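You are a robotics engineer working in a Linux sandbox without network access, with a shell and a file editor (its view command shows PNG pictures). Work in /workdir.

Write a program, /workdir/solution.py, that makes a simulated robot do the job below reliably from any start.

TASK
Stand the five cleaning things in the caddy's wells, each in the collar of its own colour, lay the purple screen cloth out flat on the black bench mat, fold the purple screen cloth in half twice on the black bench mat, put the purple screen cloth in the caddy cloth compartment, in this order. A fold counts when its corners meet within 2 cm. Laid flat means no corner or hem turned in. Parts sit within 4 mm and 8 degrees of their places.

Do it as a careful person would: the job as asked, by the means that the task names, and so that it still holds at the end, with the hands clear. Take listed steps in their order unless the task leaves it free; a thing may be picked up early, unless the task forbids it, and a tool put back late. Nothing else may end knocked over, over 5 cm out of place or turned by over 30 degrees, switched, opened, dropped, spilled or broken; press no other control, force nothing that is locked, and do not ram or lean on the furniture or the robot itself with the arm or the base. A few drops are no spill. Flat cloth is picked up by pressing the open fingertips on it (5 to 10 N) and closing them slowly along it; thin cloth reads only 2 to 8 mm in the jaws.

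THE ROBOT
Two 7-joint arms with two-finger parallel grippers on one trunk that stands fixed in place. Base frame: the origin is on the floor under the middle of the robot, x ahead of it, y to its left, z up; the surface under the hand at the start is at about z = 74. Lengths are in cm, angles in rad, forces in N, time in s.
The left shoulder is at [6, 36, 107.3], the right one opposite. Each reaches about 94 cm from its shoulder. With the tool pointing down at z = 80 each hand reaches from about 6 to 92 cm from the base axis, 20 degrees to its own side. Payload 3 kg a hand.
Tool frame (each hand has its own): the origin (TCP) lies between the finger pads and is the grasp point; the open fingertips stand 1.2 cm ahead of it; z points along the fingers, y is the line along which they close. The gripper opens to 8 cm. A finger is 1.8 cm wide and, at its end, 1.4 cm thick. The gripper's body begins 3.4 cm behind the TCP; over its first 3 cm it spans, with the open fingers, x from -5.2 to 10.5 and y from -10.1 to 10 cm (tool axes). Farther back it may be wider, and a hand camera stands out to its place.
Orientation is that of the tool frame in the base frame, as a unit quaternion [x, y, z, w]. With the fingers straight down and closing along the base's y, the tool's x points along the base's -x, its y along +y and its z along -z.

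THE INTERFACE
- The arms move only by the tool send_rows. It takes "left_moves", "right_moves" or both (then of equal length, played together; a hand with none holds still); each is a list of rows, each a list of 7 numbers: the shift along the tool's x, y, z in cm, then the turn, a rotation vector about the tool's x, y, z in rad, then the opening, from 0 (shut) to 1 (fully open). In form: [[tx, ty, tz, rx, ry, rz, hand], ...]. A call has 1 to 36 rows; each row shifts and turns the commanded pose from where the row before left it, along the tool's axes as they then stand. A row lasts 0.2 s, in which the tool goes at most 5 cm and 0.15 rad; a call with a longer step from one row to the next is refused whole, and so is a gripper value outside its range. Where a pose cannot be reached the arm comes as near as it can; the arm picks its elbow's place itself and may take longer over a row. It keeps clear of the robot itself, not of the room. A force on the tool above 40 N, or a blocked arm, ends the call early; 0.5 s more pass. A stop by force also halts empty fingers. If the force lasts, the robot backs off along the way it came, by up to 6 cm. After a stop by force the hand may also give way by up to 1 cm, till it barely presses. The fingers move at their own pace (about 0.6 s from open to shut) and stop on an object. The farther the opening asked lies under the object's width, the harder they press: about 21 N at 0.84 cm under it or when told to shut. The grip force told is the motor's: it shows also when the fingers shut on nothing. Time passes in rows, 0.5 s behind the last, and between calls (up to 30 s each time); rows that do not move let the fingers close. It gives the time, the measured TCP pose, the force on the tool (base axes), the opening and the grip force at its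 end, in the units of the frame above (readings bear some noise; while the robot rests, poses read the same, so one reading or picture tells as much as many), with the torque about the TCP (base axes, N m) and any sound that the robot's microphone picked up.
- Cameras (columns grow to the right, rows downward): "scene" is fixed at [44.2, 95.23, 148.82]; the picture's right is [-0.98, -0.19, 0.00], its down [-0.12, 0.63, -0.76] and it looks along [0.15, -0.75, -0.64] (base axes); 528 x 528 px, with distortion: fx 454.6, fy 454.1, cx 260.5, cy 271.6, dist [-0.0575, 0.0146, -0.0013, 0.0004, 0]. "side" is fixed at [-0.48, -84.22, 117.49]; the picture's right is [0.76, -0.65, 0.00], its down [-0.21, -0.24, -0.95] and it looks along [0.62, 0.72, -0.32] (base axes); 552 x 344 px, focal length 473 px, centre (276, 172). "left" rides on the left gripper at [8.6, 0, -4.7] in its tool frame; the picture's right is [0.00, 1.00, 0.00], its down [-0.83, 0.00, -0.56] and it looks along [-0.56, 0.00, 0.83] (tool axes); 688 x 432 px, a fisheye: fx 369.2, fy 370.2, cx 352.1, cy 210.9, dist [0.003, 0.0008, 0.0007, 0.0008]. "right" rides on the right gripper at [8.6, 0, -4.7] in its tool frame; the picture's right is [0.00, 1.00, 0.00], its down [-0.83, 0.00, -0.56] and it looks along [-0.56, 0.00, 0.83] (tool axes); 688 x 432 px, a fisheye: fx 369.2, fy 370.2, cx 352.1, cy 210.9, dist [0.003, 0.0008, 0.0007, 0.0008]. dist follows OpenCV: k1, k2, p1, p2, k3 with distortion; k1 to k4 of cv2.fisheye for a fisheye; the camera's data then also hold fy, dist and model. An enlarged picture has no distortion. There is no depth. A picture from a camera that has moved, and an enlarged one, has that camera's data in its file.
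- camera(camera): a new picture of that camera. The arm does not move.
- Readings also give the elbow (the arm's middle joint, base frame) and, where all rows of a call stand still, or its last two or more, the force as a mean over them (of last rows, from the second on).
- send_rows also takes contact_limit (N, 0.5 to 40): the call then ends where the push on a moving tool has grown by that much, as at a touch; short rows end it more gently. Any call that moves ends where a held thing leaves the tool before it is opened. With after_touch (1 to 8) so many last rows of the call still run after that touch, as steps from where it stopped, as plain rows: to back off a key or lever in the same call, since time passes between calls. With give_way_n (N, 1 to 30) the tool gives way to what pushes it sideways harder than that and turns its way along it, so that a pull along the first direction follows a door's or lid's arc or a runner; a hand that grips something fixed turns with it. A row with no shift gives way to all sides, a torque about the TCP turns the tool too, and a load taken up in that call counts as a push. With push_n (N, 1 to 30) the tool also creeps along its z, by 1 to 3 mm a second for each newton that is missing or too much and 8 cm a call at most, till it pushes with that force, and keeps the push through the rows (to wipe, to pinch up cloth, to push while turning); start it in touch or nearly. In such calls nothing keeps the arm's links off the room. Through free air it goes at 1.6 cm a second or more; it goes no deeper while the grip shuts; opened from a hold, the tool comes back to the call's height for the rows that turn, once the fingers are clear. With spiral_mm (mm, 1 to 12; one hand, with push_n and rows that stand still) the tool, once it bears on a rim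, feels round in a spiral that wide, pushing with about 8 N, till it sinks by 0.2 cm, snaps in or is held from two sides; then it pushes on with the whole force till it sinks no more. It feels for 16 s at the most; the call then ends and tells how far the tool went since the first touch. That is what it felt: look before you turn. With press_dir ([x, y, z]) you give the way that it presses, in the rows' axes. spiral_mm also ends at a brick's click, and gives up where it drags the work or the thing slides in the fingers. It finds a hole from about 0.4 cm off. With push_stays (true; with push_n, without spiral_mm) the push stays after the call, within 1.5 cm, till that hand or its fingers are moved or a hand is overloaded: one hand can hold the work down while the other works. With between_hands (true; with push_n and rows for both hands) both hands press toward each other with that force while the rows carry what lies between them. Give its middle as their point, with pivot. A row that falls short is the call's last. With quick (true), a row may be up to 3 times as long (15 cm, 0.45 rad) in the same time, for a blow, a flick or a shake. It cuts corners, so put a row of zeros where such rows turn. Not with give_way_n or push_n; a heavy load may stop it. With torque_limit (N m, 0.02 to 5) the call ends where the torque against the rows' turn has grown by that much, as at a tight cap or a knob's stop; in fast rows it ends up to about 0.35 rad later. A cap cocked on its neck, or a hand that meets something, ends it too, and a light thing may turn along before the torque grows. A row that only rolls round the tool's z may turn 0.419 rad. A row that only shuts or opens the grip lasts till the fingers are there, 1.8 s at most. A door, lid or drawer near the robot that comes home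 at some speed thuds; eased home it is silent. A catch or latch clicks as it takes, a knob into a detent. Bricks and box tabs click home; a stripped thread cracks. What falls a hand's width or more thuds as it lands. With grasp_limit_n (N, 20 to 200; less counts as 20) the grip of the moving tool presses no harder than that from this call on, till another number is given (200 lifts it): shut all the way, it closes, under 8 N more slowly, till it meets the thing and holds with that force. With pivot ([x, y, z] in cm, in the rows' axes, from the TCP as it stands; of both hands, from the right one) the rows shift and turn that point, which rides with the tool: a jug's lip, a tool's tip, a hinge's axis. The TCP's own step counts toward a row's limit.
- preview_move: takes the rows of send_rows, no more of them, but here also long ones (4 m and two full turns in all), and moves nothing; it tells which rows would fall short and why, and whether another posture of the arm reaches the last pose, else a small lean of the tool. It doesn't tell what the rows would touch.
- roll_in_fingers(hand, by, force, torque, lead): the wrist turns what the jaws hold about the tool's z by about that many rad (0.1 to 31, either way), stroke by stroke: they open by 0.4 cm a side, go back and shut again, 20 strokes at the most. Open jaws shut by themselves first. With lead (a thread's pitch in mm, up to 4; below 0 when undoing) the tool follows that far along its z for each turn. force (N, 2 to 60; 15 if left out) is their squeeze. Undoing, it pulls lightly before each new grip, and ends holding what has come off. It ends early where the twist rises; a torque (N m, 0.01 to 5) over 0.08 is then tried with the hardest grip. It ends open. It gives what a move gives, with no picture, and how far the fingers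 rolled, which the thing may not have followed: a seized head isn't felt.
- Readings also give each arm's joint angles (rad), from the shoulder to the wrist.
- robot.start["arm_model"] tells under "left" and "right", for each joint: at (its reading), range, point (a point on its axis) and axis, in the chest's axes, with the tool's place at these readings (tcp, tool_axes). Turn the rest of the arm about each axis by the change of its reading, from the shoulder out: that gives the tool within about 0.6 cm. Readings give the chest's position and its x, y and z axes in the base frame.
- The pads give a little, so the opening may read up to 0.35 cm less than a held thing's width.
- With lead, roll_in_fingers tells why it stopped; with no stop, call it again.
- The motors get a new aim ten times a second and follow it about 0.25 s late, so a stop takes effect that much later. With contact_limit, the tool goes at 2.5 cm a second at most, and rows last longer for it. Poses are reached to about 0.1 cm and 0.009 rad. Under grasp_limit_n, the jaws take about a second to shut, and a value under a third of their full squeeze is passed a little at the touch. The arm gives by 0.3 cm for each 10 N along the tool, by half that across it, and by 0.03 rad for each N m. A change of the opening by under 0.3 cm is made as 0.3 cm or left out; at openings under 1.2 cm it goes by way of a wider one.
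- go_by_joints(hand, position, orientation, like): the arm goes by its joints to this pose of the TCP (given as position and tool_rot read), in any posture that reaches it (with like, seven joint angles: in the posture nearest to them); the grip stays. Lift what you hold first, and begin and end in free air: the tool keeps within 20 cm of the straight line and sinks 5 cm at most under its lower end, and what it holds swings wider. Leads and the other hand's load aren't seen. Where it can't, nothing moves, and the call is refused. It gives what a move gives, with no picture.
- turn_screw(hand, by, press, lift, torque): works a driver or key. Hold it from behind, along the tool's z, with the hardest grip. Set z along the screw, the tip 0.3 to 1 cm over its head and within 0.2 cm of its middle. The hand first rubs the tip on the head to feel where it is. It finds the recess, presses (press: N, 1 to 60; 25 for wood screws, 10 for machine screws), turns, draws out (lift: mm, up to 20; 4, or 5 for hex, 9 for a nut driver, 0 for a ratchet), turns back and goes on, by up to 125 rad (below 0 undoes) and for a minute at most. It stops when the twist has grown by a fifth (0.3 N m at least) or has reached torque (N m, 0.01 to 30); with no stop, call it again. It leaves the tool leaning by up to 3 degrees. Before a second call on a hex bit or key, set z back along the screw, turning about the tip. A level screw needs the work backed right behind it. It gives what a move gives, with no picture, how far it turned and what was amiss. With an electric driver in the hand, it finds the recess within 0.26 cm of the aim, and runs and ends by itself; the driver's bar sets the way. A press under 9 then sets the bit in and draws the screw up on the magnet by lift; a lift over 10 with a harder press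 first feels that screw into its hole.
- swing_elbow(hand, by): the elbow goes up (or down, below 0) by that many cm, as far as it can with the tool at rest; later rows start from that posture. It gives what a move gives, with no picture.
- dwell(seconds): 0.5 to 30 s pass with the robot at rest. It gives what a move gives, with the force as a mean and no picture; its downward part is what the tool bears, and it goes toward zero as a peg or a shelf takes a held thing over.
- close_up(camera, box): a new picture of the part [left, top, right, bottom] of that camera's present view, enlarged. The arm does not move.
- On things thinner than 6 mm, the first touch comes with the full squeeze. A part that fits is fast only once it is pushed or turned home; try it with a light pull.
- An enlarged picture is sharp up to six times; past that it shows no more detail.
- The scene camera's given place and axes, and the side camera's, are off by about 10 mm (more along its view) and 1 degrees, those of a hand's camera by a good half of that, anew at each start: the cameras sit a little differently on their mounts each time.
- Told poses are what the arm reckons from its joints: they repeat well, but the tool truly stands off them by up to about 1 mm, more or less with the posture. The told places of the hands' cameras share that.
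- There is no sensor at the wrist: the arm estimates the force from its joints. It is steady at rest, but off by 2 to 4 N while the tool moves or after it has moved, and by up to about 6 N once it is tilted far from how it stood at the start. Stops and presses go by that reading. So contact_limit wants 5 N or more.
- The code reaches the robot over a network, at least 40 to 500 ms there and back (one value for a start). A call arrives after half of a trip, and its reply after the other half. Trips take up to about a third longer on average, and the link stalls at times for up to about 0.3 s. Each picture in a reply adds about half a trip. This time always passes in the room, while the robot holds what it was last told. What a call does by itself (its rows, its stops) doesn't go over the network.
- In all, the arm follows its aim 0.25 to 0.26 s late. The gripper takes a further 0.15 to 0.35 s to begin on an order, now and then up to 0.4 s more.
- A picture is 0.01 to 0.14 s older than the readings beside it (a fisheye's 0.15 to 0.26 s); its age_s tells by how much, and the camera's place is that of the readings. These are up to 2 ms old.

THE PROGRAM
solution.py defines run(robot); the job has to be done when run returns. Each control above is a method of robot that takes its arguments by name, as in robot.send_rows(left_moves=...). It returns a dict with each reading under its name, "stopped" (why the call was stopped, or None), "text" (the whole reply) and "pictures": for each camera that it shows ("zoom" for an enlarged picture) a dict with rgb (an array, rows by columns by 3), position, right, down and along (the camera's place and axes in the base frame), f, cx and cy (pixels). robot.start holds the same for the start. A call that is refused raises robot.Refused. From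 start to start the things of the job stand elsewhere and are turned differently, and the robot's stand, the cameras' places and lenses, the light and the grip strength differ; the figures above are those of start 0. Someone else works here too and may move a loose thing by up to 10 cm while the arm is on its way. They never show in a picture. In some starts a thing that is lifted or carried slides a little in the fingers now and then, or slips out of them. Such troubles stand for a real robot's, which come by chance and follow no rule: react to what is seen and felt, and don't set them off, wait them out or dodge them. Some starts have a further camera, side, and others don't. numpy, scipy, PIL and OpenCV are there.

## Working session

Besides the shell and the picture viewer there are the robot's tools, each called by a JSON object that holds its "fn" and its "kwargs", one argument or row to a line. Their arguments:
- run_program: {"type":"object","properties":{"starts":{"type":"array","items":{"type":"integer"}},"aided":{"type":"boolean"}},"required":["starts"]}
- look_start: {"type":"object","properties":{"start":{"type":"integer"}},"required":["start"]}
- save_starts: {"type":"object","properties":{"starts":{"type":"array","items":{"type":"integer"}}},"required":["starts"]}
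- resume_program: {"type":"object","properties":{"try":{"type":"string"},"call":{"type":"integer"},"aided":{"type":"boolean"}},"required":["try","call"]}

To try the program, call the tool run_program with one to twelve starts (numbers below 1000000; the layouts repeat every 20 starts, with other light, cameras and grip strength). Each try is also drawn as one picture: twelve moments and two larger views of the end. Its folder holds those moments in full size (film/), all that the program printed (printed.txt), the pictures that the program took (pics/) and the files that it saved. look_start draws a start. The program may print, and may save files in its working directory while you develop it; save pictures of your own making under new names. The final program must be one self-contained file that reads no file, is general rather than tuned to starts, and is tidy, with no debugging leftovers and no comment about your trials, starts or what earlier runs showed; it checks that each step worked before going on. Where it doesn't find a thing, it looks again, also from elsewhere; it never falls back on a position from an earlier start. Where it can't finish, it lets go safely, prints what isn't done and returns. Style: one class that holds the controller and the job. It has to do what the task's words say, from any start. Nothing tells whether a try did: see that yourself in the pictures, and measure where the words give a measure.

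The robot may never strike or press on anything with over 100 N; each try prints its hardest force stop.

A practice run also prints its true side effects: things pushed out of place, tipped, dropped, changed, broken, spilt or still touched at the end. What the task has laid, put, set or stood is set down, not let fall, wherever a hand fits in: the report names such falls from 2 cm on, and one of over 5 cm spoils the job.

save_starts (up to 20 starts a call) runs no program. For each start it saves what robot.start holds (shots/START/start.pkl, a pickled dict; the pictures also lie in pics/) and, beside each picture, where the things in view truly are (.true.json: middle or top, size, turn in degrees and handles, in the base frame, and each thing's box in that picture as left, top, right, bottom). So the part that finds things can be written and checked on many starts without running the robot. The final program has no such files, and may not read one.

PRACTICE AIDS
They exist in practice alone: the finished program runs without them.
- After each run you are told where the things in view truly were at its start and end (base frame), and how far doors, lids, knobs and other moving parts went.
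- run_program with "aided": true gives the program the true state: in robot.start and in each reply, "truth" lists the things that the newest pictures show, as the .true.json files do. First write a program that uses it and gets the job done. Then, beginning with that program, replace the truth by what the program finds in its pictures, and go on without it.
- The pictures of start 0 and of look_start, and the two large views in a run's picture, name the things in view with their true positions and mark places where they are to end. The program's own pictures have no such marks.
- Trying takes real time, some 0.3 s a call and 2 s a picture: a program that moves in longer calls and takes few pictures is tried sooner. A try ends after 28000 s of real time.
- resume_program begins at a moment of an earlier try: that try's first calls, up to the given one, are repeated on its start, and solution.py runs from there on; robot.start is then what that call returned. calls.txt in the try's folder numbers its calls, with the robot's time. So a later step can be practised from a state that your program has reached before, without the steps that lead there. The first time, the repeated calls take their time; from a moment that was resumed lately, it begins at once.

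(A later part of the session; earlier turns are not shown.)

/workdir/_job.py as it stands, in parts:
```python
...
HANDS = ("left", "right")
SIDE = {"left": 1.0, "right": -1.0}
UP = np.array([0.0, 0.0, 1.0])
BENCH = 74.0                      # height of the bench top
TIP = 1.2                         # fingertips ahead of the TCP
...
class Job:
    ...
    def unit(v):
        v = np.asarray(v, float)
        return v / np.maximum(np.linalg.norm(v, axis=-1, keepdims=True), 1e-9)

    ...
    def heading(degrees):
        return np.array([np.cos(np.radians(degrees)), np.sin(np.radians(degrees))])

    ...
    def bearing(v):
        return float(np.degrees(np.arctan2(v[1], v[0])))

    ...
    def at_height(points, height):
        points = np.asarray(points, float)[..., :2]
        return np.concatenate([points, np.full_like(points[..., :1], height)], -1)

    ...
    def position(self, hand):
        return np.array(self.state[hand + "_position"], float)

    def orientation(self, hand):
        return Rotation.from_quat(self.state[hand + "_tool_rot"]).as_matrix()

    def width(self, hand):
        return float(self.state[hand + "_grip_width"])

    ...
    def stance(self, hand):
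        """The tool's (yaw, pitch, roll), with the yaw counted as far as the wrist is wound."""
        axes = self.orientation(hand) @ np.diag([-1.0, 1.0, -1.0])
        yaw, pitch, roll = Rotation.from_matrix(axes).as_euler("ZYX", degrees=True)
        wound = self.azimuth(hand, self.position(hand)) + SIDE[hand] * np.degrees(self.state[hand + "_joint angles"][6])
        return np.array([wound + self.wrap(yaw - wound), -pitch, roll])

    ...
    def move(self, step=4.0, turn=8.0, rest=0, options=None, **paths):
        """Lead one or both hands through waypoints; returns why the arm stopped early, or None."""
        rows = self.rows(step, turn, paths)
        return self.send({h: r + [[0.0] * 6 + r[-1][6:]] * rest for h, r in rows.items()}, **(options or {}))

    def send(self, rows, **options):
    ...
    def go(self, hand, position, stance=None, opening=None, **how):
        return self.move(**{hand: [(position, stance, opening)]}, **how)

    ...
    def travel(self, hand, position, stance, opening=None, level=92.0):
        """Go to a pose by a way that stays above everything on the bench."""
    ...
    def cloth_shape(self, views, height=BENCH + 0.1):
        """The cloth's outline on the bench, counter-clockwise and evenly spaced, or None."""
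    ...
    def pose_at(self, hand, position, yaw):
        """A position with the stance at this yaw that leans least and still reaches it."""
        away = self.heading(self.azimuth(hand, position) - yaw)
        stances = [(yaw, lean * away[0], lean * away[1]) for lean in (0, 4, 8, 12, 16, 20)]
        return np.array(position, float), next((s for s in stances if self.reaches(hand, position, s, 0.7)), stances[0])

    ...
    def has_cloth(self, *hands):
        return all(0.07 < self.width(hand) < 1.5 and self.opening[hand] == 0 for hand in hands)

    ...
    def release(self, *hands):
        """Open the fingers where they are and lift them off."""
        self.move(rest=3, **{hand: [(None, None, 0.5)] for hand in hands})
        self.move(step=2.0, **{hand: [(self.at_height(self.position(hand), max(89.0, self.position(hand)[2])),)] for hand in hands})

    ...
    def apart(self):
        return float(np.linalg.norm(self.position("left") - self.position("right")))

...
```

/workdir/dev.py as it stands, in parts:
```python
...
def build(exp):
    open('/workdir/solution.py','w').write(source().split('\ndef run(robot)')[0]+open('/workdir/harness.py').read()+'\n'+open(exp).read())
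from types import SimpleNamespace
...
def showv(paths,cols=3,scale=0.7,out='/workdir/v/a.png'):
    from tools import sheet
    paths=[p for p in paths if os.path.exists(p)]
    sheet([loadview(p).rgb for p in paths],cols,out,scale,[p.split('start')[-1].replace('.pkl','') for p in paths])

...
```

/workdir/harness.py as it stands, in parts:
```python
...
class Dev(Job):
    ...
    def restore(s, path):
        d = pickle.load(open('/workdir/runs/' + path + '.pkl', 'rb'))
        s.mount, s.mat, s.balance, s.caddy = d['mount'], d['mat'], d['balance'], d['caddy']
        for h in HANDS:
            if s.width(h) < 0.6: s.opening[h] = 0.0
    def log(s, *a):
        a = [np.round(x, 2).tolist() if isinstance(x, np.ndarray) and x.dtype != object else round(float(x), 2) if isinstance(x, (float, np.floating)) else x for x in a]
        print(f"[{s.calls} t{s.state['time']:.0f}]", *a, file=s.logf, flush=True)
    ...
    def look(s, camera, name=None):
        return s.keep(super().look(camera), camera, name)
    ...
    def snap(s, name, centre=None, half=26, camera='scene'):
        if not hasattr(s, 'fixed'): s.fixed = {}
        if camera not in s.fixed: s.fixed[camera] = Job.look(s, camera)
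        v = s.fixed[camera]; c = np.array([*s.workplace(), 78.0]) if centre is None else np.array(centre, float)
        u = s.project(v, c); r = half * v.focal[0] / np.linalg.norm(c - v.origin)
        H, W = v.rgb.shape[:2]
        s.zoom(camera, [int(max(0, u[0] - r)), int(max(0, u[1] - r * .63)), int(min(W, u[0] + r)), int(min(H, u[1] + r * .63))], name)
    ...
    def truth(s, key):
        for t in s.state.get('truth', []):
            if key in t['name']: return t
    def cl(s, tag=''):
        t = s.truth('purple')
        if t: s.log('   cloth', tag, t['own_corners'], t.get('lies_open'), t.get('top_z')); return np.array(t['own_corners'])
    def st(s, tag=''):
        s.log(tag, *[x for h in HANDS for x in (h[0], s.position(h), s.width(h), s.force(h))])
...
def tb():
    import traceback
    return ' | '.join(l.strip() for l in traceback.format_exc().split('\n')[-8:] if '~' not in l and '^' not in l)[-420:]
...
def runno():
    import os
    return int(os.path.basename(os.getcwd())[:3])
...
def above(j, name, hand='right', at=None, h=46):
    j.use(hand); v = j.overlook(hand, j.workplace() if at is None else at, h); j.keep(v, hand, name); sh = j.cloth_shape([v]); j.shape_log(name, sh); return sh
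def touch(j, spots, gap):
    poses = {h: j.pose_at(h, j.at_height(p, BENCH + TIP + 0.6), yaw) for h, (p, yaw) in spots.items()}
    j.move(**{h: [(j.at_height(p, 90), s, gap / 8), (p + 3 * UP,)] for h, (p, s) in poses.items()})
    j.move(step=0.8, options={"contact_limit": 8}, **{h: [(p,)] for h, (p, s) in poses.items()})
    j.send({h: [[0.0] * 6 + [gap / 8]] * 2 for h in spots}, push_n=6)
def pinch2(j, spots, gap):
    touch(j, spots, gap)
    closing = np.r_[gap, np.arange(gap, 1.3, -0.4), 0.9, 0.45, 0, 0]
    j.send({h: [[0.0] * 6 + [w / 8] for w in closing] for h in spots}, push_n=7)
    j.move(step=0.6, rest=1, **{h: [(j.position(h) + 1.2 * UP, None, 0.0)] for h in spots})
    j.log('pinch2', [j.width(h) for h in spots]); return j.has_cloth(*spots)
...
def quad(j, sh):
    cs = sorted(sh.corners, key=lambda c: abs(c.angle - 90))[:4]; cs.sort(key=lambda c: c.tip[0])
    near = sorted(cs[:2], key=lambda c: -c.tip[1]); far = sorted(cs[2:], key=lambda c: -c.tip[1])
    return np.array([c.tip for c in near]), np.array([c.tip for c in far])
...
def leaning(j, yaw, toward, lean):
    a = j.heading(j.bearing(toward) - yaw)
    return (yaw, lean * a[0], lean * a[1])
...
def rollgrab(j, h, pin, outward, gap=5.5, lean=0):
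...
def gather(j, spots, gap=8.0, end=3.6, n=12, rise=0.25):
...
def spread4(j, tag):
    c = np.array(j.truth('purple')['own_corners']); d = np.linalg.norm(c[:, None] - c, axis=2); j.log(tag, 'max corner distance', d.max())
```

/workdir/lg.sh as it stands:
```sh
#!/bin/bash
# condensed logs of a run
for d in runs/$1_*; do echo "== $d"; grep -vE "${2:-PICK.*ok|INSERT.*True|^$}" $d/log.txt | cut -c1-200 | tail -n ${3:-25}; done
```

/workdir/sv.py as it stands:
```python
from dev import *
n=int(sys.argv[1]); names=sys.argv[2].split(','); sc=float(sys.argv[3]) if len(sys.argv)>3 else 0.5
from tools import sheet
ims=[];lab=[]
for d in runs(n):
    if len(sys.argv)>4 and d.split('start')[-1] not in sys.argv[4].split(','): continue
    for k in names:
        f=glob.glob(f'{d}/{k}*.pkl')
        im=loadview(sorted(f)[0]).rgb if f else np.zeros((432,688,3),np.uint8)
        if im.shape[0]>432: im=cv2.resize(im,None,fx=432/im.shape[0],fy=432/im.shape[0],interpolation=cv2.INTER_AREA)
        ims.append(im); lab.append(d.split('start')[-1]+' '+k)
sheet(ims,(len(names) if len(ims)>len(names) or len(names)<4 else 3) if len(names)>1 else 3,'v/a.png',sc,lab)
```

View /workdir/v/a.png

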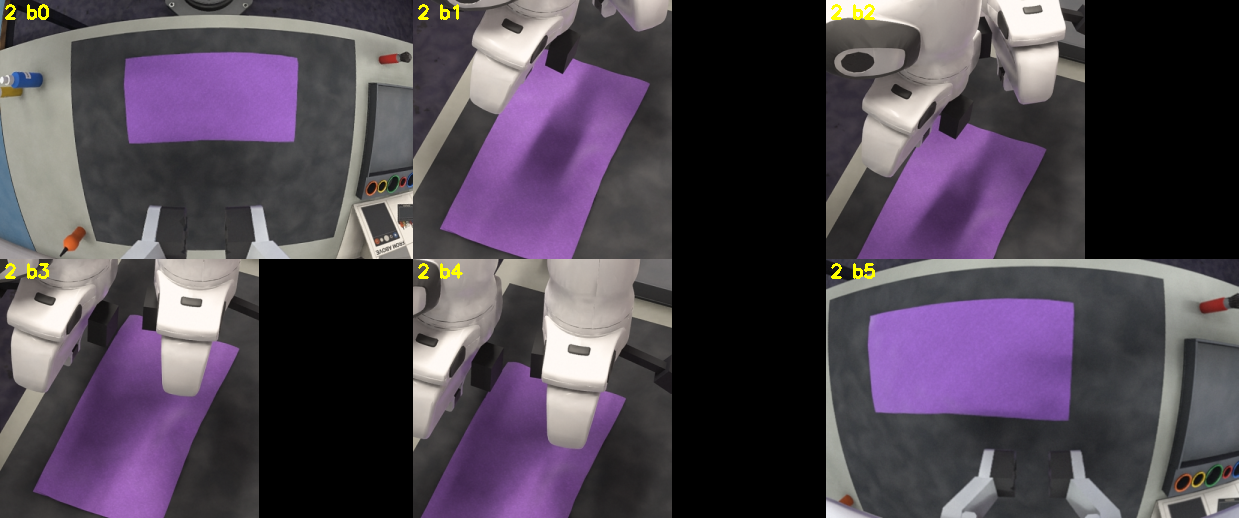

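```bash
cd /workdir
python3 - <<'E'
s=open('harness.py').read()
s=s.replace('''    poses = {h: j.pose_at(h, j.at_height(p, BENCH + TIP + 0.6), yaw) for h, (p, yaw) in spots.items()}
''','''    poses = {h: j.pose_at(h, j.at_height(p, BENCH + TIP + 0.6), yaw) if np.ndim(yaw) == 0 else (j.at_height(p, BENCH + TIP + 0.7), yaw) for h, (p, yaw) in spots.items()}
    if len(spots) == 2: j.move(**{h: [(j.at_height(p, 92) + [0, SIDE[h] * 17, 0], s, gap / 8)] for h, (p, s) in poses.items()})
''')
open('harness.py','w').write(s)
E
cat > exp2.py <<'E'
def run(robot):
    j = Dev(robot); j.restore('015_start2/a6'); k = runno() % 2; e = j.mat[0] - 25.5; P = 13
    try:
        sh = above(j, 'b0', 'right', [e + 15, 0], 40); near, far = quad(j, sh)
        u = j.unit(far.mean(0) - near.mean(0)); a = j.bearing(u)
        if not gather(j, {'right': (near.mean(0) + 1.3 * u, (a, P, 0)), 'left': (far.mean(0) - 1.0 * u, (a - 180, P, 0))}): return
        j.snap('b1', [*sh.middle, 77], 16)
        d = j.position('left') - j.position('right'); half = np.linalg.norm(d) / 2; c = (j.position('left') + j.position('right')) / 2
        def both(pts, step=1.5):
            return j.move(step=step, rest=1, **{h: [(np.array(p[:3]) + np.r_[SIDE[h] * half * j.heading(p[3]), 0], np.add(leaning(j, p[3] - 90 - SIDE[h] * 90, -j.heading(p[5] if len(p) > 5 else 0), p[4] if len(p) > 4 else 0), [0, P, 0])) for p in pts] for h in HANDS})
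        x, y = c[:2]
        both([(x, y, 91, a)]); j.cl('hang'); j.snap('b2', [x, y, 84], 16); j.st()
        if k == 0:
            both([(x, y - 14, 91, 0), (x, y - 14, 88.5, 0), (x, y - 10, 86, 0), (x, y - 3, 83.5, 0)]); j.cl('graze'); j.snap('b3', [x, y - 6, 79], 16)
            both([(x, y + 6, 77.5, 0), (x, y + 10, 76.6, 0, 15, 90), (x, y + 13, 76.6, 0, 15, 90)]); end = [x, y + 6]
        else:
            both([(x + (e - 3 - x) * t, y, 91, a + (90 - a) * t) for t in np.linspace(0, 1, 7)[1:]]); P = 4; both([(e - 3, y, 83, 90)]); j.cl('edge'); j.snap('b3', [e, y, 79], 16)
            both([(e + 5, y, 77.5, 90), (e + 9, y, 76.5, 90, 22), (e + 22, y, 76.3, 90, 22)]); end = [e + 15, y]
        j.cl('laid'); j.snap('b4', [*end, 76], 16); j.st()
        j.release(*HANDS); j.move(**{h: [(j.position(h) + [0, SIDE[h] * 15, 0],)] for h in HANDS})
        sh = above(j, 'b5', 'left', end, h=28); spread4(j, 'fold2')
    except Exception as ex:
        j.log(tb())
E
python3 dev.py exp2.py
```

```text
(no output)
```

{"fn": "resume_program", "kwargs": {
  "try": "033_start2",
  "call": 94,
  "aided": true
}}

```text
start 2: the program ran to its end; ended at 267 s after 23 calls; force stops 0; side effects: none; picture: runs/034_start2/film.png
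truly, at the start (base frame, cm): blue screen spray middle [50.7, -37.6, 79.5], turned -101.0 degrees; red screen brush middle [47.1, 37.7, 78.5], turned -71.0 degrees; green polish jar middle [51.1, 57.5, 76.9], turned -166.0 degrees; yellow swab tube middle [52.6, -44.4, 78.0], turned 46.0 degrees; orange dust blower middle [86.7, -31.6, 79.2], turned -87.0 degrees; purple screen cloth middle [60.8, -35.6, 76.1], its own corners [[55.7, -24.7, 75.7], [60.4, -33.3, 74.1], [66.3, -41.8, 74.1], [66.5, -28.1, 74.2]], 23% lying open; black bench mat top [66.4, 1.0, 74.0], turned -90.0 degrees; caddy cloth compartment top [62.6, 43.5, 74.5], turned 90.0 degrees; screen care caddy middle [65.2, 43.5, 75.5], turned -90.0 degrees
truly, at the end (base frame, cm): blue screen spray middle [50.7, -37.6, 79.5], turned -101.0 degrees; red screen brush middle [47.1, 37.7, 78.5], turned -71.0 degrees; green polish jar middle [51.1, 57.5, 76.9], turned -166.0 degrees; yellow swab tube middle [52.6, -44.4, 78.0], turned 46.0 degrees; orange dust blower middle [86.7, -31.6, 79.2], turned -87.0 degrees; purple screen cloth middle [56.5, 7.8, 74.5], its own corners [[48.7, 0.3, 74.1], [49.0, 0.6, 74.2], [48.9, 1.3, 74.1], [52.5, -1.7, 75.3]], 27% lying open; black bench mat top [66.4, 1.0, 74.0], turned -90.0 degrees; caddy cloth compartment top [62.6, 43.5, 74.5], turned 90.0 degrees; screen care caddy middle [65.2, 43.5, 75.5], turned -90.0 degrees
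```

```bash
cd /workdir && ./lg.sh 034 zzz 30; python3 sv.py 34 b1,b2,b3,b4,b5 0.6
```

```text
== runs/034_start2
[2 t216] b0 area 505 [([48.5, -15.4], 96, 1.1), ([64.5, -15.5], 92, 0.8), ([64.5, 16.0], 90, 0.7), ([48.8, 16.5], 91, 1.0)]
[2 t216]    cloth  [[48.7, -15.4, 74.1], [49.0, -15.2, 74.2], [48.8, 16.2, 74.1], [48.8, 16.0, 74.1]] 0.52 74.7
[7 t230] gathered l [63.49, 0.19, 75.52] 3.62 [-1.6, -0.1, 14.5] r [50.17, 0.49, 75.56] 3.63 [-0.3, 0.0, 10.7]
[7 t230]    cloth  [[48.6, -13.3, 74.1], [48.9, -13.0, 74.2], [48.8, 14.1, 74.1], [49.5, 15.2, 74.1]] 0.45 77.1
[9 t241] gather [0.29, 0.24]
[9 t241]    cloth  [[48.9, -12.3, 74.1], [49.1, -11.5, 74.2], [48.9, 12.7, 74.1], [50.5, 14.9, 74.1]] 0.42 78.1
[12 t244]    cloth hang [[49.5, 1.7, 76.8], [49.2, 0.5, 77.5], [48.8, 1.8, 77.2], [52.0, 0.1, 74.7]] 0.07 92.6
[13 t244]  l [63.26, 0.15, 90.97] 0.24 [-1.2, 0.8, 1.1] r [50.06, 0.54, 91.0] 0.29 [-0.5, 0.8, 0.9]
[14 t249]    cloth graze [[48.3, -10.2, 74.1], [48.7, -10.4, 74.1], [48.6, -9.1, 74.1], [51.8, -12.6, 75.1]] 0.18 85.1
[16 t253]    cloth laid [[48.7, 0.3, 74.1], [49.0, 0.6, 74.2], [48.9, 1.3, 74.1], [52.5, -1.7, 75.3]] 0.24 78.2
[17 t253]  l [63.37, 13.32, 76.56] 0.24 [0.7, 0.1, -0.6] r [50.15, 13.3, 76.65] 0.29 [-0.6, -0.3, 0.9]
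[23 t267] b5 area 271 [([48.7, 1.0], 117, 3.4), ([64.6, -0.0], 118, 3.5), ([66.3, 2.0], 113, 2.9), ([63.9, 15.6], 105, 1.5), ([48.1, 16.5], 81, 1.2)]
[23 t267]    cloth  [[48.7, 0.3, 74.1], [49.0, 0.6, 74.2], [48.9, 1.3, 74.1], [52.5, -1.7, 75.3]] 0.27 76.9
[23 t267] fold2 max corner distance 4.84
```

View /workdir/v/a.png

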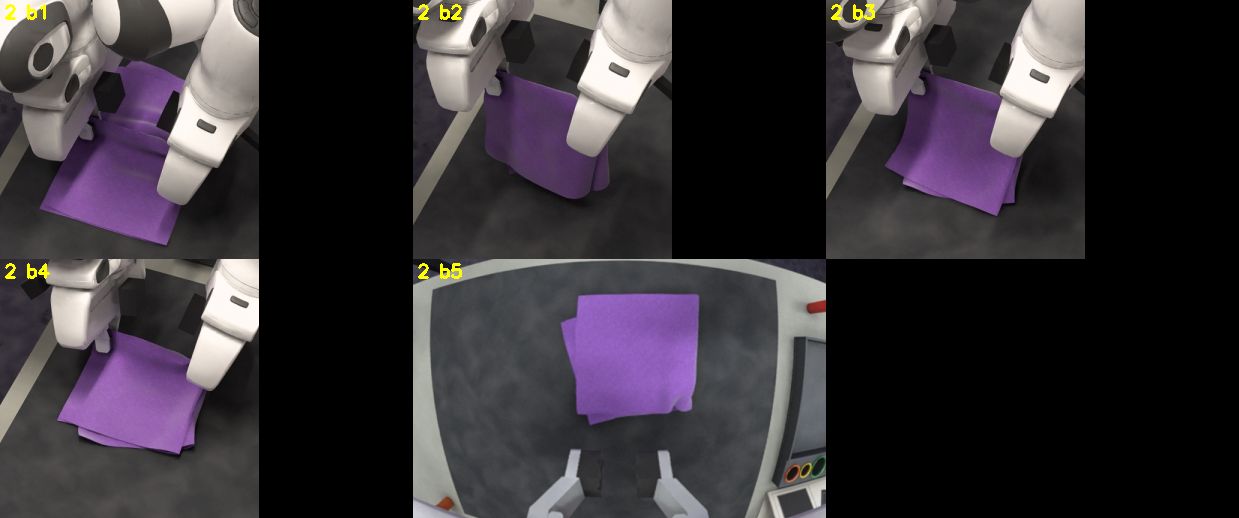

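```bash
cd /workdir
cat > exp2.py <<'E'
def run(robot):
    j = Dev(robot); j.restore('015_start2/a6'); h = 'right'
    C = lambda: np.array(j.truth('purple')['own_corners'])[:, :2]
    try:
        j.look('right'); j.travel(h, np.array([50, 0, 80.]), (0, 0), 1.0)
        for inset, gap, n in [(i, g, 12) for i in (2.0, 3.0, 1.0, 0.2) for g in (8, 6.5, 5)] + [(2, 6.5, 6), (2, 8, 6), (2, 6.5, 22), (2, 8, 22), (3, 5, 22)]:
            c = C(); p = c.mean(0) + [inset, 0]
            j.move(step=1.5, rest=2, right=[(j.at_height(p, 77), (0, 0), gap / 8), (j.at_height(p, 75.7),)])
            j.send({h: [[0.0] * 6 + [gap / 8]] * 3}, push_n=n); c0 = C(); z = j.position(h)[2]
            j.send({h: [[0.0] * 6 + [(gap - d) / 8] for d in (0.4, 0.8, 1.2, 1.6, 2.0, 2.0, 2.0)]}, push_n=n); c1 = C(); w = j.width(h)
            j.send({h: [[0.0] * 6 + [(gap - d) / 8] for d in (1.6, 1.2, 0.8, 0.4, 0, 0, 0)]}, push_n=n); c2 = C()
            j.go(h, j.at_height(j.position(h), 77), step=1)
            j.log(inset, gap, n, 'z', z, 'w', w, 'dy', (c1 - c0)[:, 1] * [1, 1, -1, -1], 'left over', (c2 - c0)[:, 1] * [1, 1, -1, -1])
        j.cl()
    except Exception as ex:
        j.log(tb())
E
python3 dev.py exp2.py
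```

```text
(no output)
```

{"fn": "resume_program", "kwargs": {
  "try": "033_start2",
  "call": 94,
  "aided": true
}}

```text
start 2: the program ran to its end; ended at 358 s after 87 calls; force stops 0; side effects: none; picture: runs/035_start2/film.png
truly, at the start (base frame, cm): blue screen spray middle [50.7, -37.6, 79.5], turned -101.0 degrees; red screen brush middle [47.1, 37.7, 78.5], turned -71.0 degrees; green polish jar middle [51.1, 57.5, 76.9], turned -166.0 degrees; yellow swab tube middle [52.6, -44.4, 78.0], turned 46.0 degrees; orange dust blower middle [86.7, -31.6, 79.2], turned -87.0 degrees; purple screen cloth middle [60.8, -35.6, 76.1], its own corners [[55.7, -24.7, 75.7], [60.4, -33.3, 74.1], [66.3, -41.8, 74.1], [66.5, -28.1, 74.2]], 23% lying open; black bench mat top [66.4, 1.0, 74.0], turned -90.0 degrees; caddy cloth compartment top [62.6, 43.5, 74.5], turned 90.0 degrees; screen care caddy middle [65.2, 43.5, 75.5], turned -90.0 degrees
truly, at the end (base frame, cm): blue screen spray middle [50.7, -37.6, 79.5], turned -101.0 degrees; red screen brush middle [47.1, 37.7, 78.5], turned -71.0 degrees; green polish jar middle [51.1, 57.5, 76.9], turned -166.0 degrees; yellow swab tube middle [52.6, -44.4, 78.0], turned 46.0 degrees; orange dust blower middle [86.7, -31.6, 79.2], turned -87.0 degrees; purple screen cloth middle [55.4, 1.6, 74.3], its own corners [[46.0, -10.8, 74.1], [46.1, -9.9, 74.1], [48.2, 15.4, 74.1], [48.3, 15.5, 74.1]], 48% lying open; black bench mat top [66.4, 1.0, 74.0], turned -90.0 degrees; caddy cloth compartment top [62.6, 43.5, 74.5], turned 90.0 degrees; screen care caddy middle [65.2, 43.5, 75.5], turned -90.0 degrees; green job board middle [70.7, 1.0, 44.0], turned -90.0 degrees;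 grey replacement remote middle [53.7, 65.5, 74.9], turned 2.0 degrees
```

```bash
cd /workdir && ./lg.sh 035 zzz 30
```

```text
== runs/035_start2
[7 t226] 2.0 8 12 z 75.39 w 5.98 dy [1.0, 1.2, 1.0, -0.0] left over [0.5, 0.5, 0.4, -0.0]
[12 t234] 2.0 6.5 12 z 75.4 w 4.46 dy [0.7, 1.0, 0.8, -0.0] left over [0.5, 0.7, 0.2, -0.0]
[17 t242] 2.0 5 12 z 75.4 w 2.96 dy [0.3, 0.8, 0.5, -0.0] left over [0.3, 0.6, 0.4, -0.0]
[22 t250] 3.0 8 12 z 75.4 w 6.05 dy [0.7, 1.0, 0.8, -0.0] left over [0.3, 0.5, -0.1, -0.2]
[27 t259] 3.0 6.5 12 z 75.39 w 4.46 dy [0.1, 1.0, 1.0, -0.0] left over [-0.1, 0.4, -0.0, -0.0]
[32 t267] 3.0 5 12 z 75.39 w 2.96 dy [0.0, 1.0, 0.9, -0.0] left over [0.0, 0.3, -0.0, -0.0]
[37 t276] 1.0 8 12 z 75.41 w 5.98 dy [0.4, 1.0, 0.8, 0.1] left over [0.1, 0.2, 0.4, 0.1]
[42 t284] 1.0 6.5 12 z 75.4 w 4.5 dy [0.1, 1.1, 0.5, -0.0] left over [0.1, 0.5, -0.2, -0.1]
[47 t292] 1.0 5 12 z 75.41 w 3.04 dy [0.4, 1.0, 0.7, -0.0] left over [0.3, 0.4, -0.0, -0.0]
[52 t299] 0.2 8 12 z 75.39 w 5.94 dy [0.6, 1.3, 0.8, -0.0] left over [0.1, 0.6, -0.0, -0.0]
[57 t307] 0.2 6.5 12 z 75.39 w 4.5 dy [0.7, 1.1, 0.7, 0.1] left over [0.6, 0.7, 0.1, 0.1]
[62 t317] 0.2 5 12 z 75.39 w 3.01 dy [0.4, 0.8, 0.5, -0.0] left over [0.4, 0.4, 0.1, -0.0]
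[67 t325] 2 6.5 6 z 75.43 w 4.5 dy [0.2, 1.3, 0.8, -0.0] left over [0.1, 0.3, -0.1, -0.0]
[72 t333] 2 8 6 z 75.41 w 6.02 dy [0.5, 1.3, 0.9, -0.0] left over [0.3, 0.3, -0.0, -0.0]
[77 t341] 2 6.5 22 z 75.38 w 4.54 dy [1.0, 1.5, 0.7, 0.6] left over [0.6, 0.7, 0.5, 0.6]
[82 t350] 2 8 22 z 75.39 w 6.06 dy [0.9, 1.3, 0.7, 0.1] left over [0.6, 0.7, 0.4, 0.1]
[87 t358] 3 5 22 z 75.38 w 3.02 dy [0.9, 1.3, 0.6, -0.0] left over [0.7, 0.8, 0.2, -0.0]
[87 t358]    cloth  [[46.0, -10.8, 74.1], [46.1, -9.9, 74.1], [48.2, 15.4, 74.1], [48.3, 15.5, 74.1]] 0.48 77.0
```

```bash
cd /workdir
cat >> harness.py <<'E'
def fold1(j, sh, bias, stop=22):
    e = j.mat[0] - 25.5; near, far = quad(j, sh); mid = (near + far) / 2; u = j.unit((far - near).mean(0)); w = j.unit(mid[0] - mid[1])
    if not pinch2(j, {h: (mid[i] - SIDE[h] * 2 * w - bias * u, j.bearing(u) - SIDE[h] * 90) for i, h in enumerate(HANDS)}, 4.5): return False
    ap = j.apart(); x, y = ((j.position('left') + j.position('right')) / 2)[:2]
    pts = [(x, 93, 0), (e - 3, 93, 0), (e - 3, 83, 0), (e + 5, 77.5, 0), (e + 9, 76.3, 22), (e + stop, 76.0, 22)]
    j.move(step=1.5, rest=1, **{h: [([a, y + SIDE[h] * ap / 2, z], leaning(j, -SIDE[h] * 90, [-1, 0], l)) for a, z, l in pts] for h in HANDS})
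    j.cl('laid1'); j.release(*HANDS); return True
def fold2(j, sh, P=18, Q=10, inset=0.4, gap=4.5):
    near, far = quad(j, sh); u = j.unit(far.mean(0) - near.mean(0)); a = j.bearing(u)
    on = sh.points[np.abs((sh.points - sh.middle) @ [-u[1], u[0]]) < 3.5]; d = (on - sh.middle) @ u
    lo, hi = np.median(d[d < 0]), np.median(d[d > 0]); mid = (near.mean(0) + far.mean(0)) / 2; mid = mid - u * ((mid - sh.middle) @ u)
    edge = lambda p: 0.9 * np.cos(np.radians(p)) - TIP * np.sin(np.radians(p))
    j.log('strip', hi - lo, 'hem', mid + lo * u)
    if not pinch2(j, {'right': (mid + (lo + inset + edge(P)) * u, (a, P, 0)), 'left': (mid + (hi - 0.6 - edge(Q)) * u, (a - 180, Q, 0))}, gap): return False
    j.cl(); j.snap('b1', [*sh.middle, 77], 14)
    half = j.apart() / 2; x, y = ((j.position('left') + j.position('right')) / 2)[:2]
    def both(pts, step=1.5):
        return j.move(step=step, rest=1, **{h: [(np.array(p[:3]) + np.r_[SIDE[h] * half * j.heading(p[3]), 0], np.add(leaning(j, p[3] - 90 - SIDE[h] * 90, [0, -1], p[4] if len(p) > 4 else 0), [0, 12, 0])) for p in pts] for h in HANDS})
    both([(x, y, 92.5, a)]); j.cl('hang'); j.snap('b2', [x, y, 84], 16)
    both([(x, y - 14, 92.5, 0), (x, y - 14, 90, 0), (x, y - 10, 87.5, 0), (x, y - 3, 85, 0)]); j.cl('graze'); j.snap('b3', [x, y - 6, 79], 16)
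    both([(x, y + 7, 77.5, 0), (x, y + 10, 76.6, 0, 15), (x, y + 13, 76.6, 0, 15)]); j.cl('laid'); j.snap('b4', [x, y + 6, 76], 14)
    j.release(*HANDS); j.move(**{h: [(j.position(h) + [0, SIDE[h] * 15, 0],)] for h in HANDS})
    sh = above(j, 'b5', 'left', [x, y + 6], h=28); spread4(j, 'fold2'); return sh
E
cat > exp2.py <<'E'
def run(robot):
    j = Dev(robot); j.restore('015_start2/a6'); e = j.mat[0] - 25.5
    try:
        fold1(j, above(j, 'a0'), 0.5)
        fold2(j, above(j, 'b0', 'right', [e + 15, 0], 36))
    except Exception as ex:
        j.log(tb())
E
python3 dev.py exp2.py
```

```text
(no output)
```

{"fn": "resume_program", "kwargs": {
  "try": "018_start2",
  "call": 78,
  "aided": true
}}

```text
start 2: the program ran to its end; ended at 265 s after 35 calls; force stops 0; side effects: none; picture: runs/036_start2/film.png
truly, at the start (base frame, cm): blue screen spray middle [50.7, -37.6, 79.5], turned -101.0 degrees; red screen brush middle [47.1, 37.7, 78.5], turned -71.0 degrees; green polish jar middle [51.1, 57.5, 76.9], turned -166.0 degrees; yellow swab tube middle [52.6, -44.4, 78.0], turned 46.0 degrees; orange dust blower middle [86.7, -31.6, 79.2], turned -87.0 degrees; purple screen cloth middle [60.8, -35.6, 76.1], its own corners [[55.7, -24.7, 75.7], [60.4, -33.3, 74.1], [66.3, -41.8, 74.1], [66.5, -28.1, 74.2]], 23% lying open; black bench mat top [66.4, 1.0, 74.0], turned -90.0 degrees; caddy cloth compartment top [62.6, 43.5, 74.5], turned 90.0 degrees; screen care caddy middle [65.2, 43.5, 75.5], turned -90.0 degrees
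truly, at the end (base frame, cm): blue screen spray middle [50.7, -37.6, 79.5], turned -101.0 degrees; red screen brush middle [47.1, 37.7, 78.5], turned -71.0 degrees; green polish jar middle [51.1, 57.5, 76.9], turned -166.0 degrees; yellow swab tube middle [52.6, -44.4, 78.0], turned 46.0 degrees; orange dust blower middle [86.7, -31.6, 79.2], turned -87.0 degrees; purple screen cloth middle [58.2, 4.4, 74.8], its own corners [[54.5, -5.2, 75.1], [48.5, -0.9, 74.1], [48.2, -0.8, 74.1], [58.5, 1.8, 74.1]], 30% lying open; black bench mat top [66.4, 1.0, 74.0], turned -90.0 degrees; caddy cloth compartment top [62.6, 43.5, 74.5], turned 90.0 degrees; screen care caddy middle [65.2, 43.5, 75.5], turned -90.0 degrees
```

```bash
cd /workdir && ./lg.sh 036 zzz 30; python3 sv.py 36 b0,b1,b2,b3,b4,b5 0.55
```

```text
== runs/036_start2
[2 t175] a0 area 999 [([46.8, -15.4], 99, 1.5), ([78.7, -15.0], 90, 0.6), ([78.8, 16.0], 94, 0.9), ([47.0, 16.3], 88, 1.0)]
[2 t175]    cloth  [[78.6, -14.8, 74.1], [47.0, -15.1, 74.1], [47.1, 16.0, 74.1], [78.1, 15.4, 75.5]] 1.0 75.5
[8 t193] pinch2 [0.22, 0.21]
[10 t205]    cloth laid1 [[48.3, -15.4, 74.1], [48.6, -15.2, 74.2], [48.4, 16.2, 74.1], [48.4, 16.1, 74.1]] 0.5 76.1
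[15 t217] b0 area 503 [([48.2, -15.4], 97, 1.2), ([64.1, -15.3], 93, 0.8), ([64.1, 16.0], 88, 0.6), ([48.4, 16.5], 92, 1.0)]
[15 t217]    cloth  [[48.3, -15.4, 74.1], [48.6, -15.2, 74.2], [48.4, 16.2, 74.1], [48.4, 16.1, 74.1]] 0.51 75.1
[15 t217] strip 15.49 hem [47.9, 0.58]
[21 t236] pinch2 [0.22, 0.18]
[21 t236]    cloth  [[48.6, -14.7, 74.1], [48.4, -13.1, 74.1], [48.4, 14.3, 74.1], [49.3, 16.0, 74.1]] 0.47 76.9
[24 t241]    cloth hang [[53.5, -4.7, 74.1], [49.0, -0.2, 77.2], [48.3, 1.7, 77.0], [55.7, 6.3, 74.1]] 0.13 92.8
[26 t246]    cloth graze [[53.3, -13.7, 74.3], [48.7, -11.7, 74.1], [48.0, -9.3, 74.2], [58.5, -6.0, 74.1]] 0.21 85.4
[28 t250]    cloth laid [[54.9, -5.0, 75.9], [48.8, -0.9, 74.1], [48.2, -0.8, 74.1], [58.5, 1.8, 74.0]] 0.29 77.3
[35 t264] b5 area 304 [([48.2, -1.0], 100, 1.4), ([66.4, -2.1], 125, 3.2), ([67.6, 0.9], 130, 3.4), ([64.2, 12.7], 129, 3.2), ([48.1, 14.7], 85, 0.7)]
[35 t264]    cloth  [[54.5, -5.2, 75.1], [48.5, -0.9, 74.1], [48.2, -0.8, 74.1], [58.5, 1.8, 74.1]] 0.3 77.4
[35 t264] fold2 max corner distance 10.62
```

View /workdir/v/a.png

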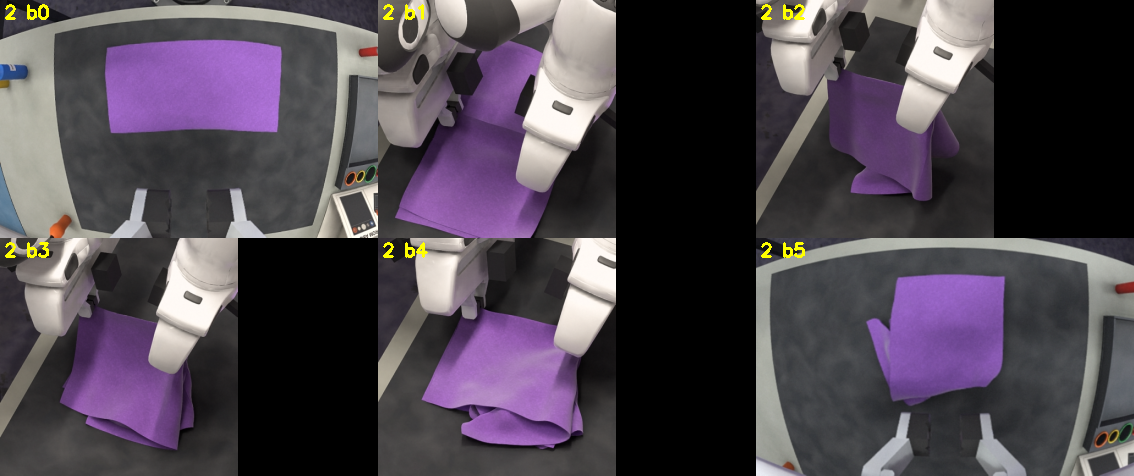

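```bash
cd /workdir
python3 - <<'E'
s=open('harness.py').read()
old=s[s.index("    if not pinch2(j, {'right': (mid + (lo + inset"):s.index("    j.cl(); j.snap('b1'")]
new='''    spots = {'right': (mid + (lo + inset + edge(P)) * u, (a, P, 0)), 'left': (mid + (hi - 0.6 - edge(Q)) * u, (a - 180, Q, 0))}
    if not (prep or pinch2)(j, spots, gap): return False
'''
s=s.replace(old,new).replace("def fold2(j, sh, P=18, Q=10, inset=0.4, gap=4.5):","def fold2(j, sh, P=18, Q=10, inset=0.4, gap=4.5, prep=None):")
s+='''
def squeeze(j, hands, gap, n=7):
    for _ in range(3):
        w = min(gap, max(j.width(h) for h in hands))
        if not j.send({h: [[0.0] * 6 + [g / 8] for g in np.r_[w, w, np.arange(w, 1.3, -0.4), min(w, 0.9), min(w, 0.45), 0, 0]] for h in hands}, push_n=n): break
    j.move(step=0.6, rest=1, **{h: [(j.position(h) + 1.2 * UP, None, 0.0)] for h in hands})
    j.log('squeeze', [j.width(h) for h in hands]); j.cl(); return j.has_cloth(*hands)
'''
open('harness.py','w').write(s)
E
cat > exp2.py <<'E'
def prepL(j, spots, gap):
    p, st = spots['right']; u = np.r_[j.heading(st[0]), 0]; h = 'right'
    pinch2(j, {h: (p + 0.6 * u[:2], st)}, gap); j.cl()
    j.move(step=0.5, rest=2, right=[(j.position(h) + 2.4 * u + 0.5 * UP,), (j.position(h) + 2.4 * u - 0.6 * UP,)]); j.cl()
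    j.move(rest=3, right=[(None, None, gap / 8)]); j.move(step=1, right=[(j.position(h) + 4 * UP,), (j.at_height(p, 81),)]); j.cl(); j.look(h, 'b0')
    return pinch2(j, spots, gap)
def prepA(j, spots, gap):
    p, st = spots['right']; u = np.r_[j.heading(st[0]), 0]; h = 'right'
    touch(j, {h: (p + 3.2 * u[:2], st[0] + 90)}, 4.5)
    ws = np.arange(4.5, 1.6, -0.4); way = u @ j.orientation(h)
    j.send({h: [[*(way * 0.2).tolist(), 0, 0, 0, w / 8] for w in ws[1:]] + [[0] * 6 + [ws[-1] / 8]] * 2}, push_n=5); j.cl()
    j.move(step=1, right=[(j.position(h) + 4 * UP,), (j.at_height(p, 81), st)]); j.cl(); j.look(h, 'b0')
    return pinch2(j, spots, gap)
def run(robot):
    j = Dev(robot); j.restore('015_start2/a6'); e = j.mat[0] - 25.5
    try:
        fold2(j, above(j, 'a0', 'right', [e + 15, 0], 36), prep=(prepA, prepL)[runno() % 2])
    except Exception as ex:
        j.log(tb())
E
python3 dev.py exp2.py
```

```text
(no output)
```

{"fn": "resume_program", "kwargs": {
  "try": "033_start2",
  "call": 94,
  "aided": true
}}

```text
start 2: the program ran to its end; ended at 285 s after 31 calls; force stops 0; side effects: none; picture: runs/037_start2/film.png
truly, at the start (base frame, cm): blue screen spray middle [50.7, -37.6, 79.5], turned -101.0 degrees; red screen brush middle [47.1, 37.7, 78.5], turned -71.0 degrees; green polish jar middle [51.1, 57.5, 76.9], turned -166.0 degrees; yellow swab tube middle [52.6, -44.4, 78.0], turned 46.0 degrees; orange dust blower middle [86.7, -31.6, 79.2], turned -87.0 degrees; purple screen cloth middle [60.8, -35.6, 76.1], its own corners [[55.7, -24.7, 75.7], [60.4, -33.3, 74.1], [66.3, -41.8, 74.1], [66.5, -28.1, 74.2]], 23% lying open; black bench mat top [66.4, 1.0, 74.0], turned -90.0 degrees; caddy cloth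 compartment top [62.6, 43.5, 74.5], turned 90.0 degrees; screen care caddy middle [65.2, 43.5, 75.5], turned -90.0 degrees
truly, at the end (base frame, cm): blue screen spray middle [50.7, -37.6, 79.5], turned -101.0 degrees; red screen brush middle [47.1, 37.7, 78.5], turned -71.0 degrees; green polish jar middle [51.1, 57.5, 76.9], turned -166.0 degrees; yellow swab tube middle [52.6, -44.4, 78.0], turned 46.0 degrees; orange dust blower middle [86.7, -31.6, 79.2], turned -87.0 degrees; purple screen cloth middle [56.3, 7.1, 74.4], its own corners [[48.0, -1.1, 74.1], [48.8, 1.0, 74.3], [49.3, 0.6, 74.1], [49.8, -0.8, 74.2]], 27% lying open; black bench mat top [66.4, 1.0, 74.0], turned -90.0 degrees; caddy cloth compartment top [62.6, 43.5, 74.5], turned 90.0 degrees; screen care caddy middle [65.2, 43.5, 75.5], turned -90.0 degrees
```

{"fn": "resume_program", "kwargs": {
  "try": "033_start2",
  "call": 94,
  "aided": true
}}

```text
start 2: the program ran to its end; ended at 274 s after 29 calls; force stops 0; side effects: none; picture: runs/038_start2/film.png
truly, at the start (base frame, cm): blue screen spray middle [50.7, -37.6, 79.5], turned -101.0 degrees; red screen brush middle [47.1, 37.7, 78.5], turned -71.0 degrees; green polish jar middle [51.1, 57.5, 76.9], turned -166.0 degrees; yellow swab tube middle [52.6, -44.4, 78.0], turned 46.0 degrees; orange dust blower middle [86.7, -31.6, 79.2], turned -87.0 degrees; purple screen cloth middle [60.8, -35.6, 76.1], its own corners [[55.7, -24.7, 75.7], [60.4, -33.3, 74.1], [66.3, -41.8, 74.1], [66.5, -28.1, 74.2]], 23% lying open; black bench mat top [66.4, 1.0, 74.0], turned -90.0 degrees; caddy cloth compartment top [62.6, 43.5, 74.5], turned 90.0 degrees; screen care caddy middle [65.2, 43.5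, 75.5], turned -90.0 degrees
truly, at the end (base frame, cm): blue screen spray middle [50.7, -37.6, 79.5], turned -101.0 degrees; red screen brush middle [47.1, 37.7, 78.5], turned -71.0 degrees; green polish jar middle [51.1, 57.5, 76.9], turned -166.0 degrees; yellow swab tube middle [52.6, -44.4, 78.0], turned 46.0 degrees; orange dust blower middle [86.7, -31.6, 79.2], turned -87.0 degrees; purple screen cloth middle [56.3, 6.7, 74.4], its own corners [[48.4, -1.2, 74.3], [49.8, -0.7, 74.4], [49.0, 0.1, 74.1], [49.0, -0.5, 74.2]], 26% lying open; black bench mat top [66.4, 1.0, 74.0], turned -90.0 degrees; caddy cloth compartment top [62.6, 43.5, 74.5], turned 90.0 degrees; screen care caddy middle [65.2, 43.5, 75.5], turned -90.0 degrees
```

```bash
cd /workdir && ./lg.sh 037 'a0|b5 area|graze' 30; ./lg.sh 038 'a0|b5 area|graze' 30; python3 - <<'E'
from dev import *
showv([f'runs/{n}_start2/{k}.pkl' for n in ('037','038') for k in ('b0','b2','b5')],3,0.55)
E
```

```text
== runs/037_start2
[2 t216]    cloth  [[48.7, -15.4, 74.1], [49.0, -15.2, 74.2], [48.8, 16.2, 74.1], [48.8, 16.0, 74.1]] 0.52 74.7
[2 t216] strip 15.63 hem [48.29, 0.49]
[7 t232] pinch2 [0.19]
[7 t232]    cloth  [[48.3, -14.9, 74.1], [47.5, -12.8, 74.1], [47.3, 14.2, 74.1], [48.8, 16.0, 74.1]] 0.49 76.5
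[8 t234]    cloth  [[48.3, -14.9, 74.1], [48.2, -12.1, 74.1], [47.5, 13.3, 74.1], [48.8, 16.0, 74.1]] 0.49 76.2
[10 t238]    cloth  [[48.3, -14.9, 74.1], [48.2, -12.4, 74.1], [47.5, 13.4, 74.1], [48.8, 16.0, 74.1]] 0.49 76.2
[17 t258] pinch2 [0.24, 0.22]
[17 t258]    cloth  [[47.7, -13.1, 74.1], [48.0, -11.2, 74.2], [47.6, 12.6, 74.1], [48.5, 14.4, 74.1]] 0.45 78.3
[20 t262]    cloth hang [[47.6, -0.3, 76.9], [48.8, -1.1, 79.1], [48.7, 2.4, 78.3], [48.9, -0.5, 77.3]] 0.09 93.4
[24 t271]    cloth laid [[48.0, -1.1, 74.1], [48.9, 1.0, 74.3], [49.3, 0.6, 74.1], [49.8, -0.8, 74.2]] 0.26 77.4
[31 t285]    cloth  [[48.0, -1.1, 74.1], [48.8, 1.0, 74.3], [49.3, 0.6, 74.1], [49.8, -0.8, 74.2]] 0.27 77.2
[31 t285] fold2 max corner distance 2.26
== runs/038_start2
[2 t216]    cloth  [[48.7, -15.4, 74.1], [49.0, -15.2, 74.2], [48.8, 16.2, 74.1], [48.8, 16.0, 74.1]] 0.52 74.7
[2 t216] strip 15.63 hem [48.29, 0.49]
[6 t224]    cloth  [[48.7, -15.4, 74.1], [49.0, -14.4, 74.2], [48.5, 15.4, 74.1], [48.8, 16.0, 74.1]] 0.51 75.7
[7 t228]    cloth  [[48.7, -15.4, 74.1], [49.0, -14.6, 74.2], [48.6, 15.6, 74.1], [48.8, 16.0, 74.1]] 0.51 75.6
[14 t243] pinch2 [0.26, 0.18]
[14 t243]    cloth  [[48.4, -13.4, 74.1], [49.0, -13.0, 74.2], [48.8, 14.3, 74.2], [48.8, 14.4, 74.1]] 0.46 78.1
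[17 t247]    cloth hang [[48.6, -0.2, 76.8], [50.1, -0.8, 77.8], [49.2, 1.1, 77.4], [49.0, -0.2, 77.2]] 0.1 93.0
[21 t256]    cloth laid [[48.4, -1.2, 74.3], [49.9, -0.7, 74.4], [49.0, 0.1, 74.1], [49.0, -0.5, 74.2]] 0.24 77.0
[29 t273]    cloth  [[48.4, -1.2, 74.3], [49.8, -0.7, 74.4], [49.0, 0.1, 74.1], [49.0, -0.5, 74.2]] 0.26 76.4
[29 t273] fold2 max corner distance 1.49
```

View /workdir/v/a.png

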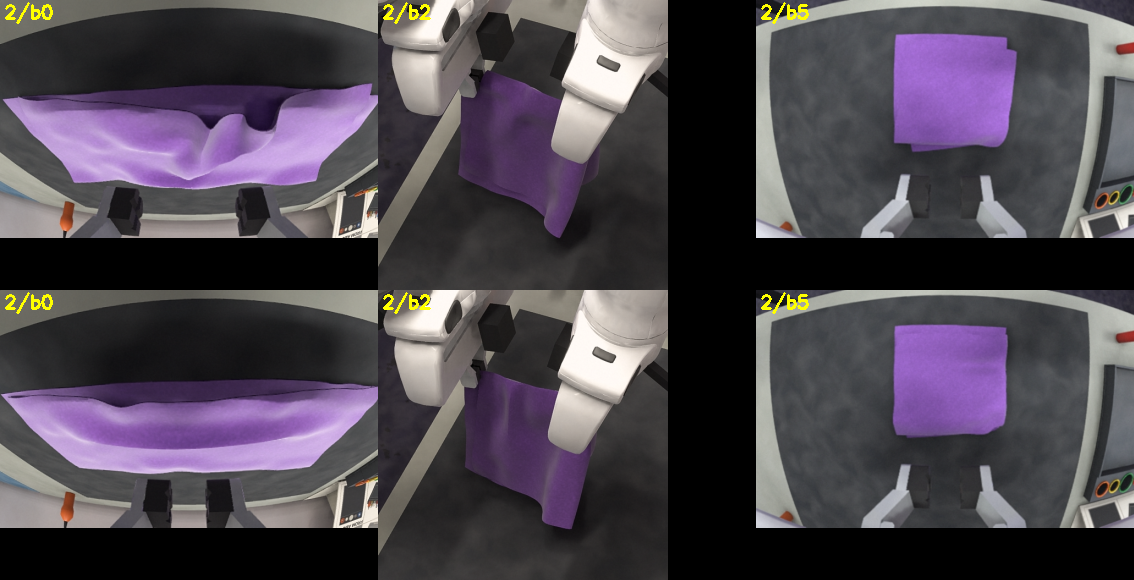

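```bash
cd /workdir
cp exp2.py exp_prepA.py
cat > exp2.py <<'E'
def run(robot):
    j = Dev(robot); j.restore('015_start2/a6'); h = 'left'; k = runno() % 2
    try:
        sh = j.cloth_shape([j.look(h)]); j.cl()
        side = sh.points[np.abs(sh.points[:, 0] - sh.middle[0]) < 3]; roll = np.array([sh.middle[0], np.median(side[side[:, 1] > sh.middle[1], 1])]); j.log(roll)
        rollgrab(j, h, roll - [0, 2.4], np.array([0, 1.0]), 5.0); j.snap('b0', [*sh.middle, 76], 14); spread4(j, 'grabbed')
        yaw = j.stance(h)[0]; x, y, _ = j.position(h); c = np.array([62.6, 43.5]); j.log(yaw)
        if k: path = [[x, y + 1, 79], [c[0], c[1] - 17, 81], [c[0], c[1] - 8, 82]]
        else: path = [[x, y - 4, 84], [x, y - 8, 92], [c[0], c[1] - 14, 92], [c[0], c[1] - 14, 89], [c[0], c[1] - 6, 84.5]]
        j.move(step=1.2, rest=1, left=[(p,) for p in path]); j.snap('b1', [c[0], c[1] - 12, 79], 16); j.cl(); spread4(j, 'wall')
        j.move(step=1.2, rest=1, left=[([c[0], c[1] + 2, 79],), ([c[0], c[1] + 6, 76.8], leaning(j, yaw, [0, -1], 15))]); j.snap('b2', [*c, 77], 16); j.cl(); spread4(j, 'in')
        j.move(rest=3, left=[(None, None, 0.3)]); j.move(step=1, left=[(j.position(h) + 12 * UP,)])
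        above(j, 'b3', h, c, 30); spread4(j, 'end')
    except Exception as ex:
        j.log(tb())
E
python3 dev.py exp2.py
```

```text
(no output)
```

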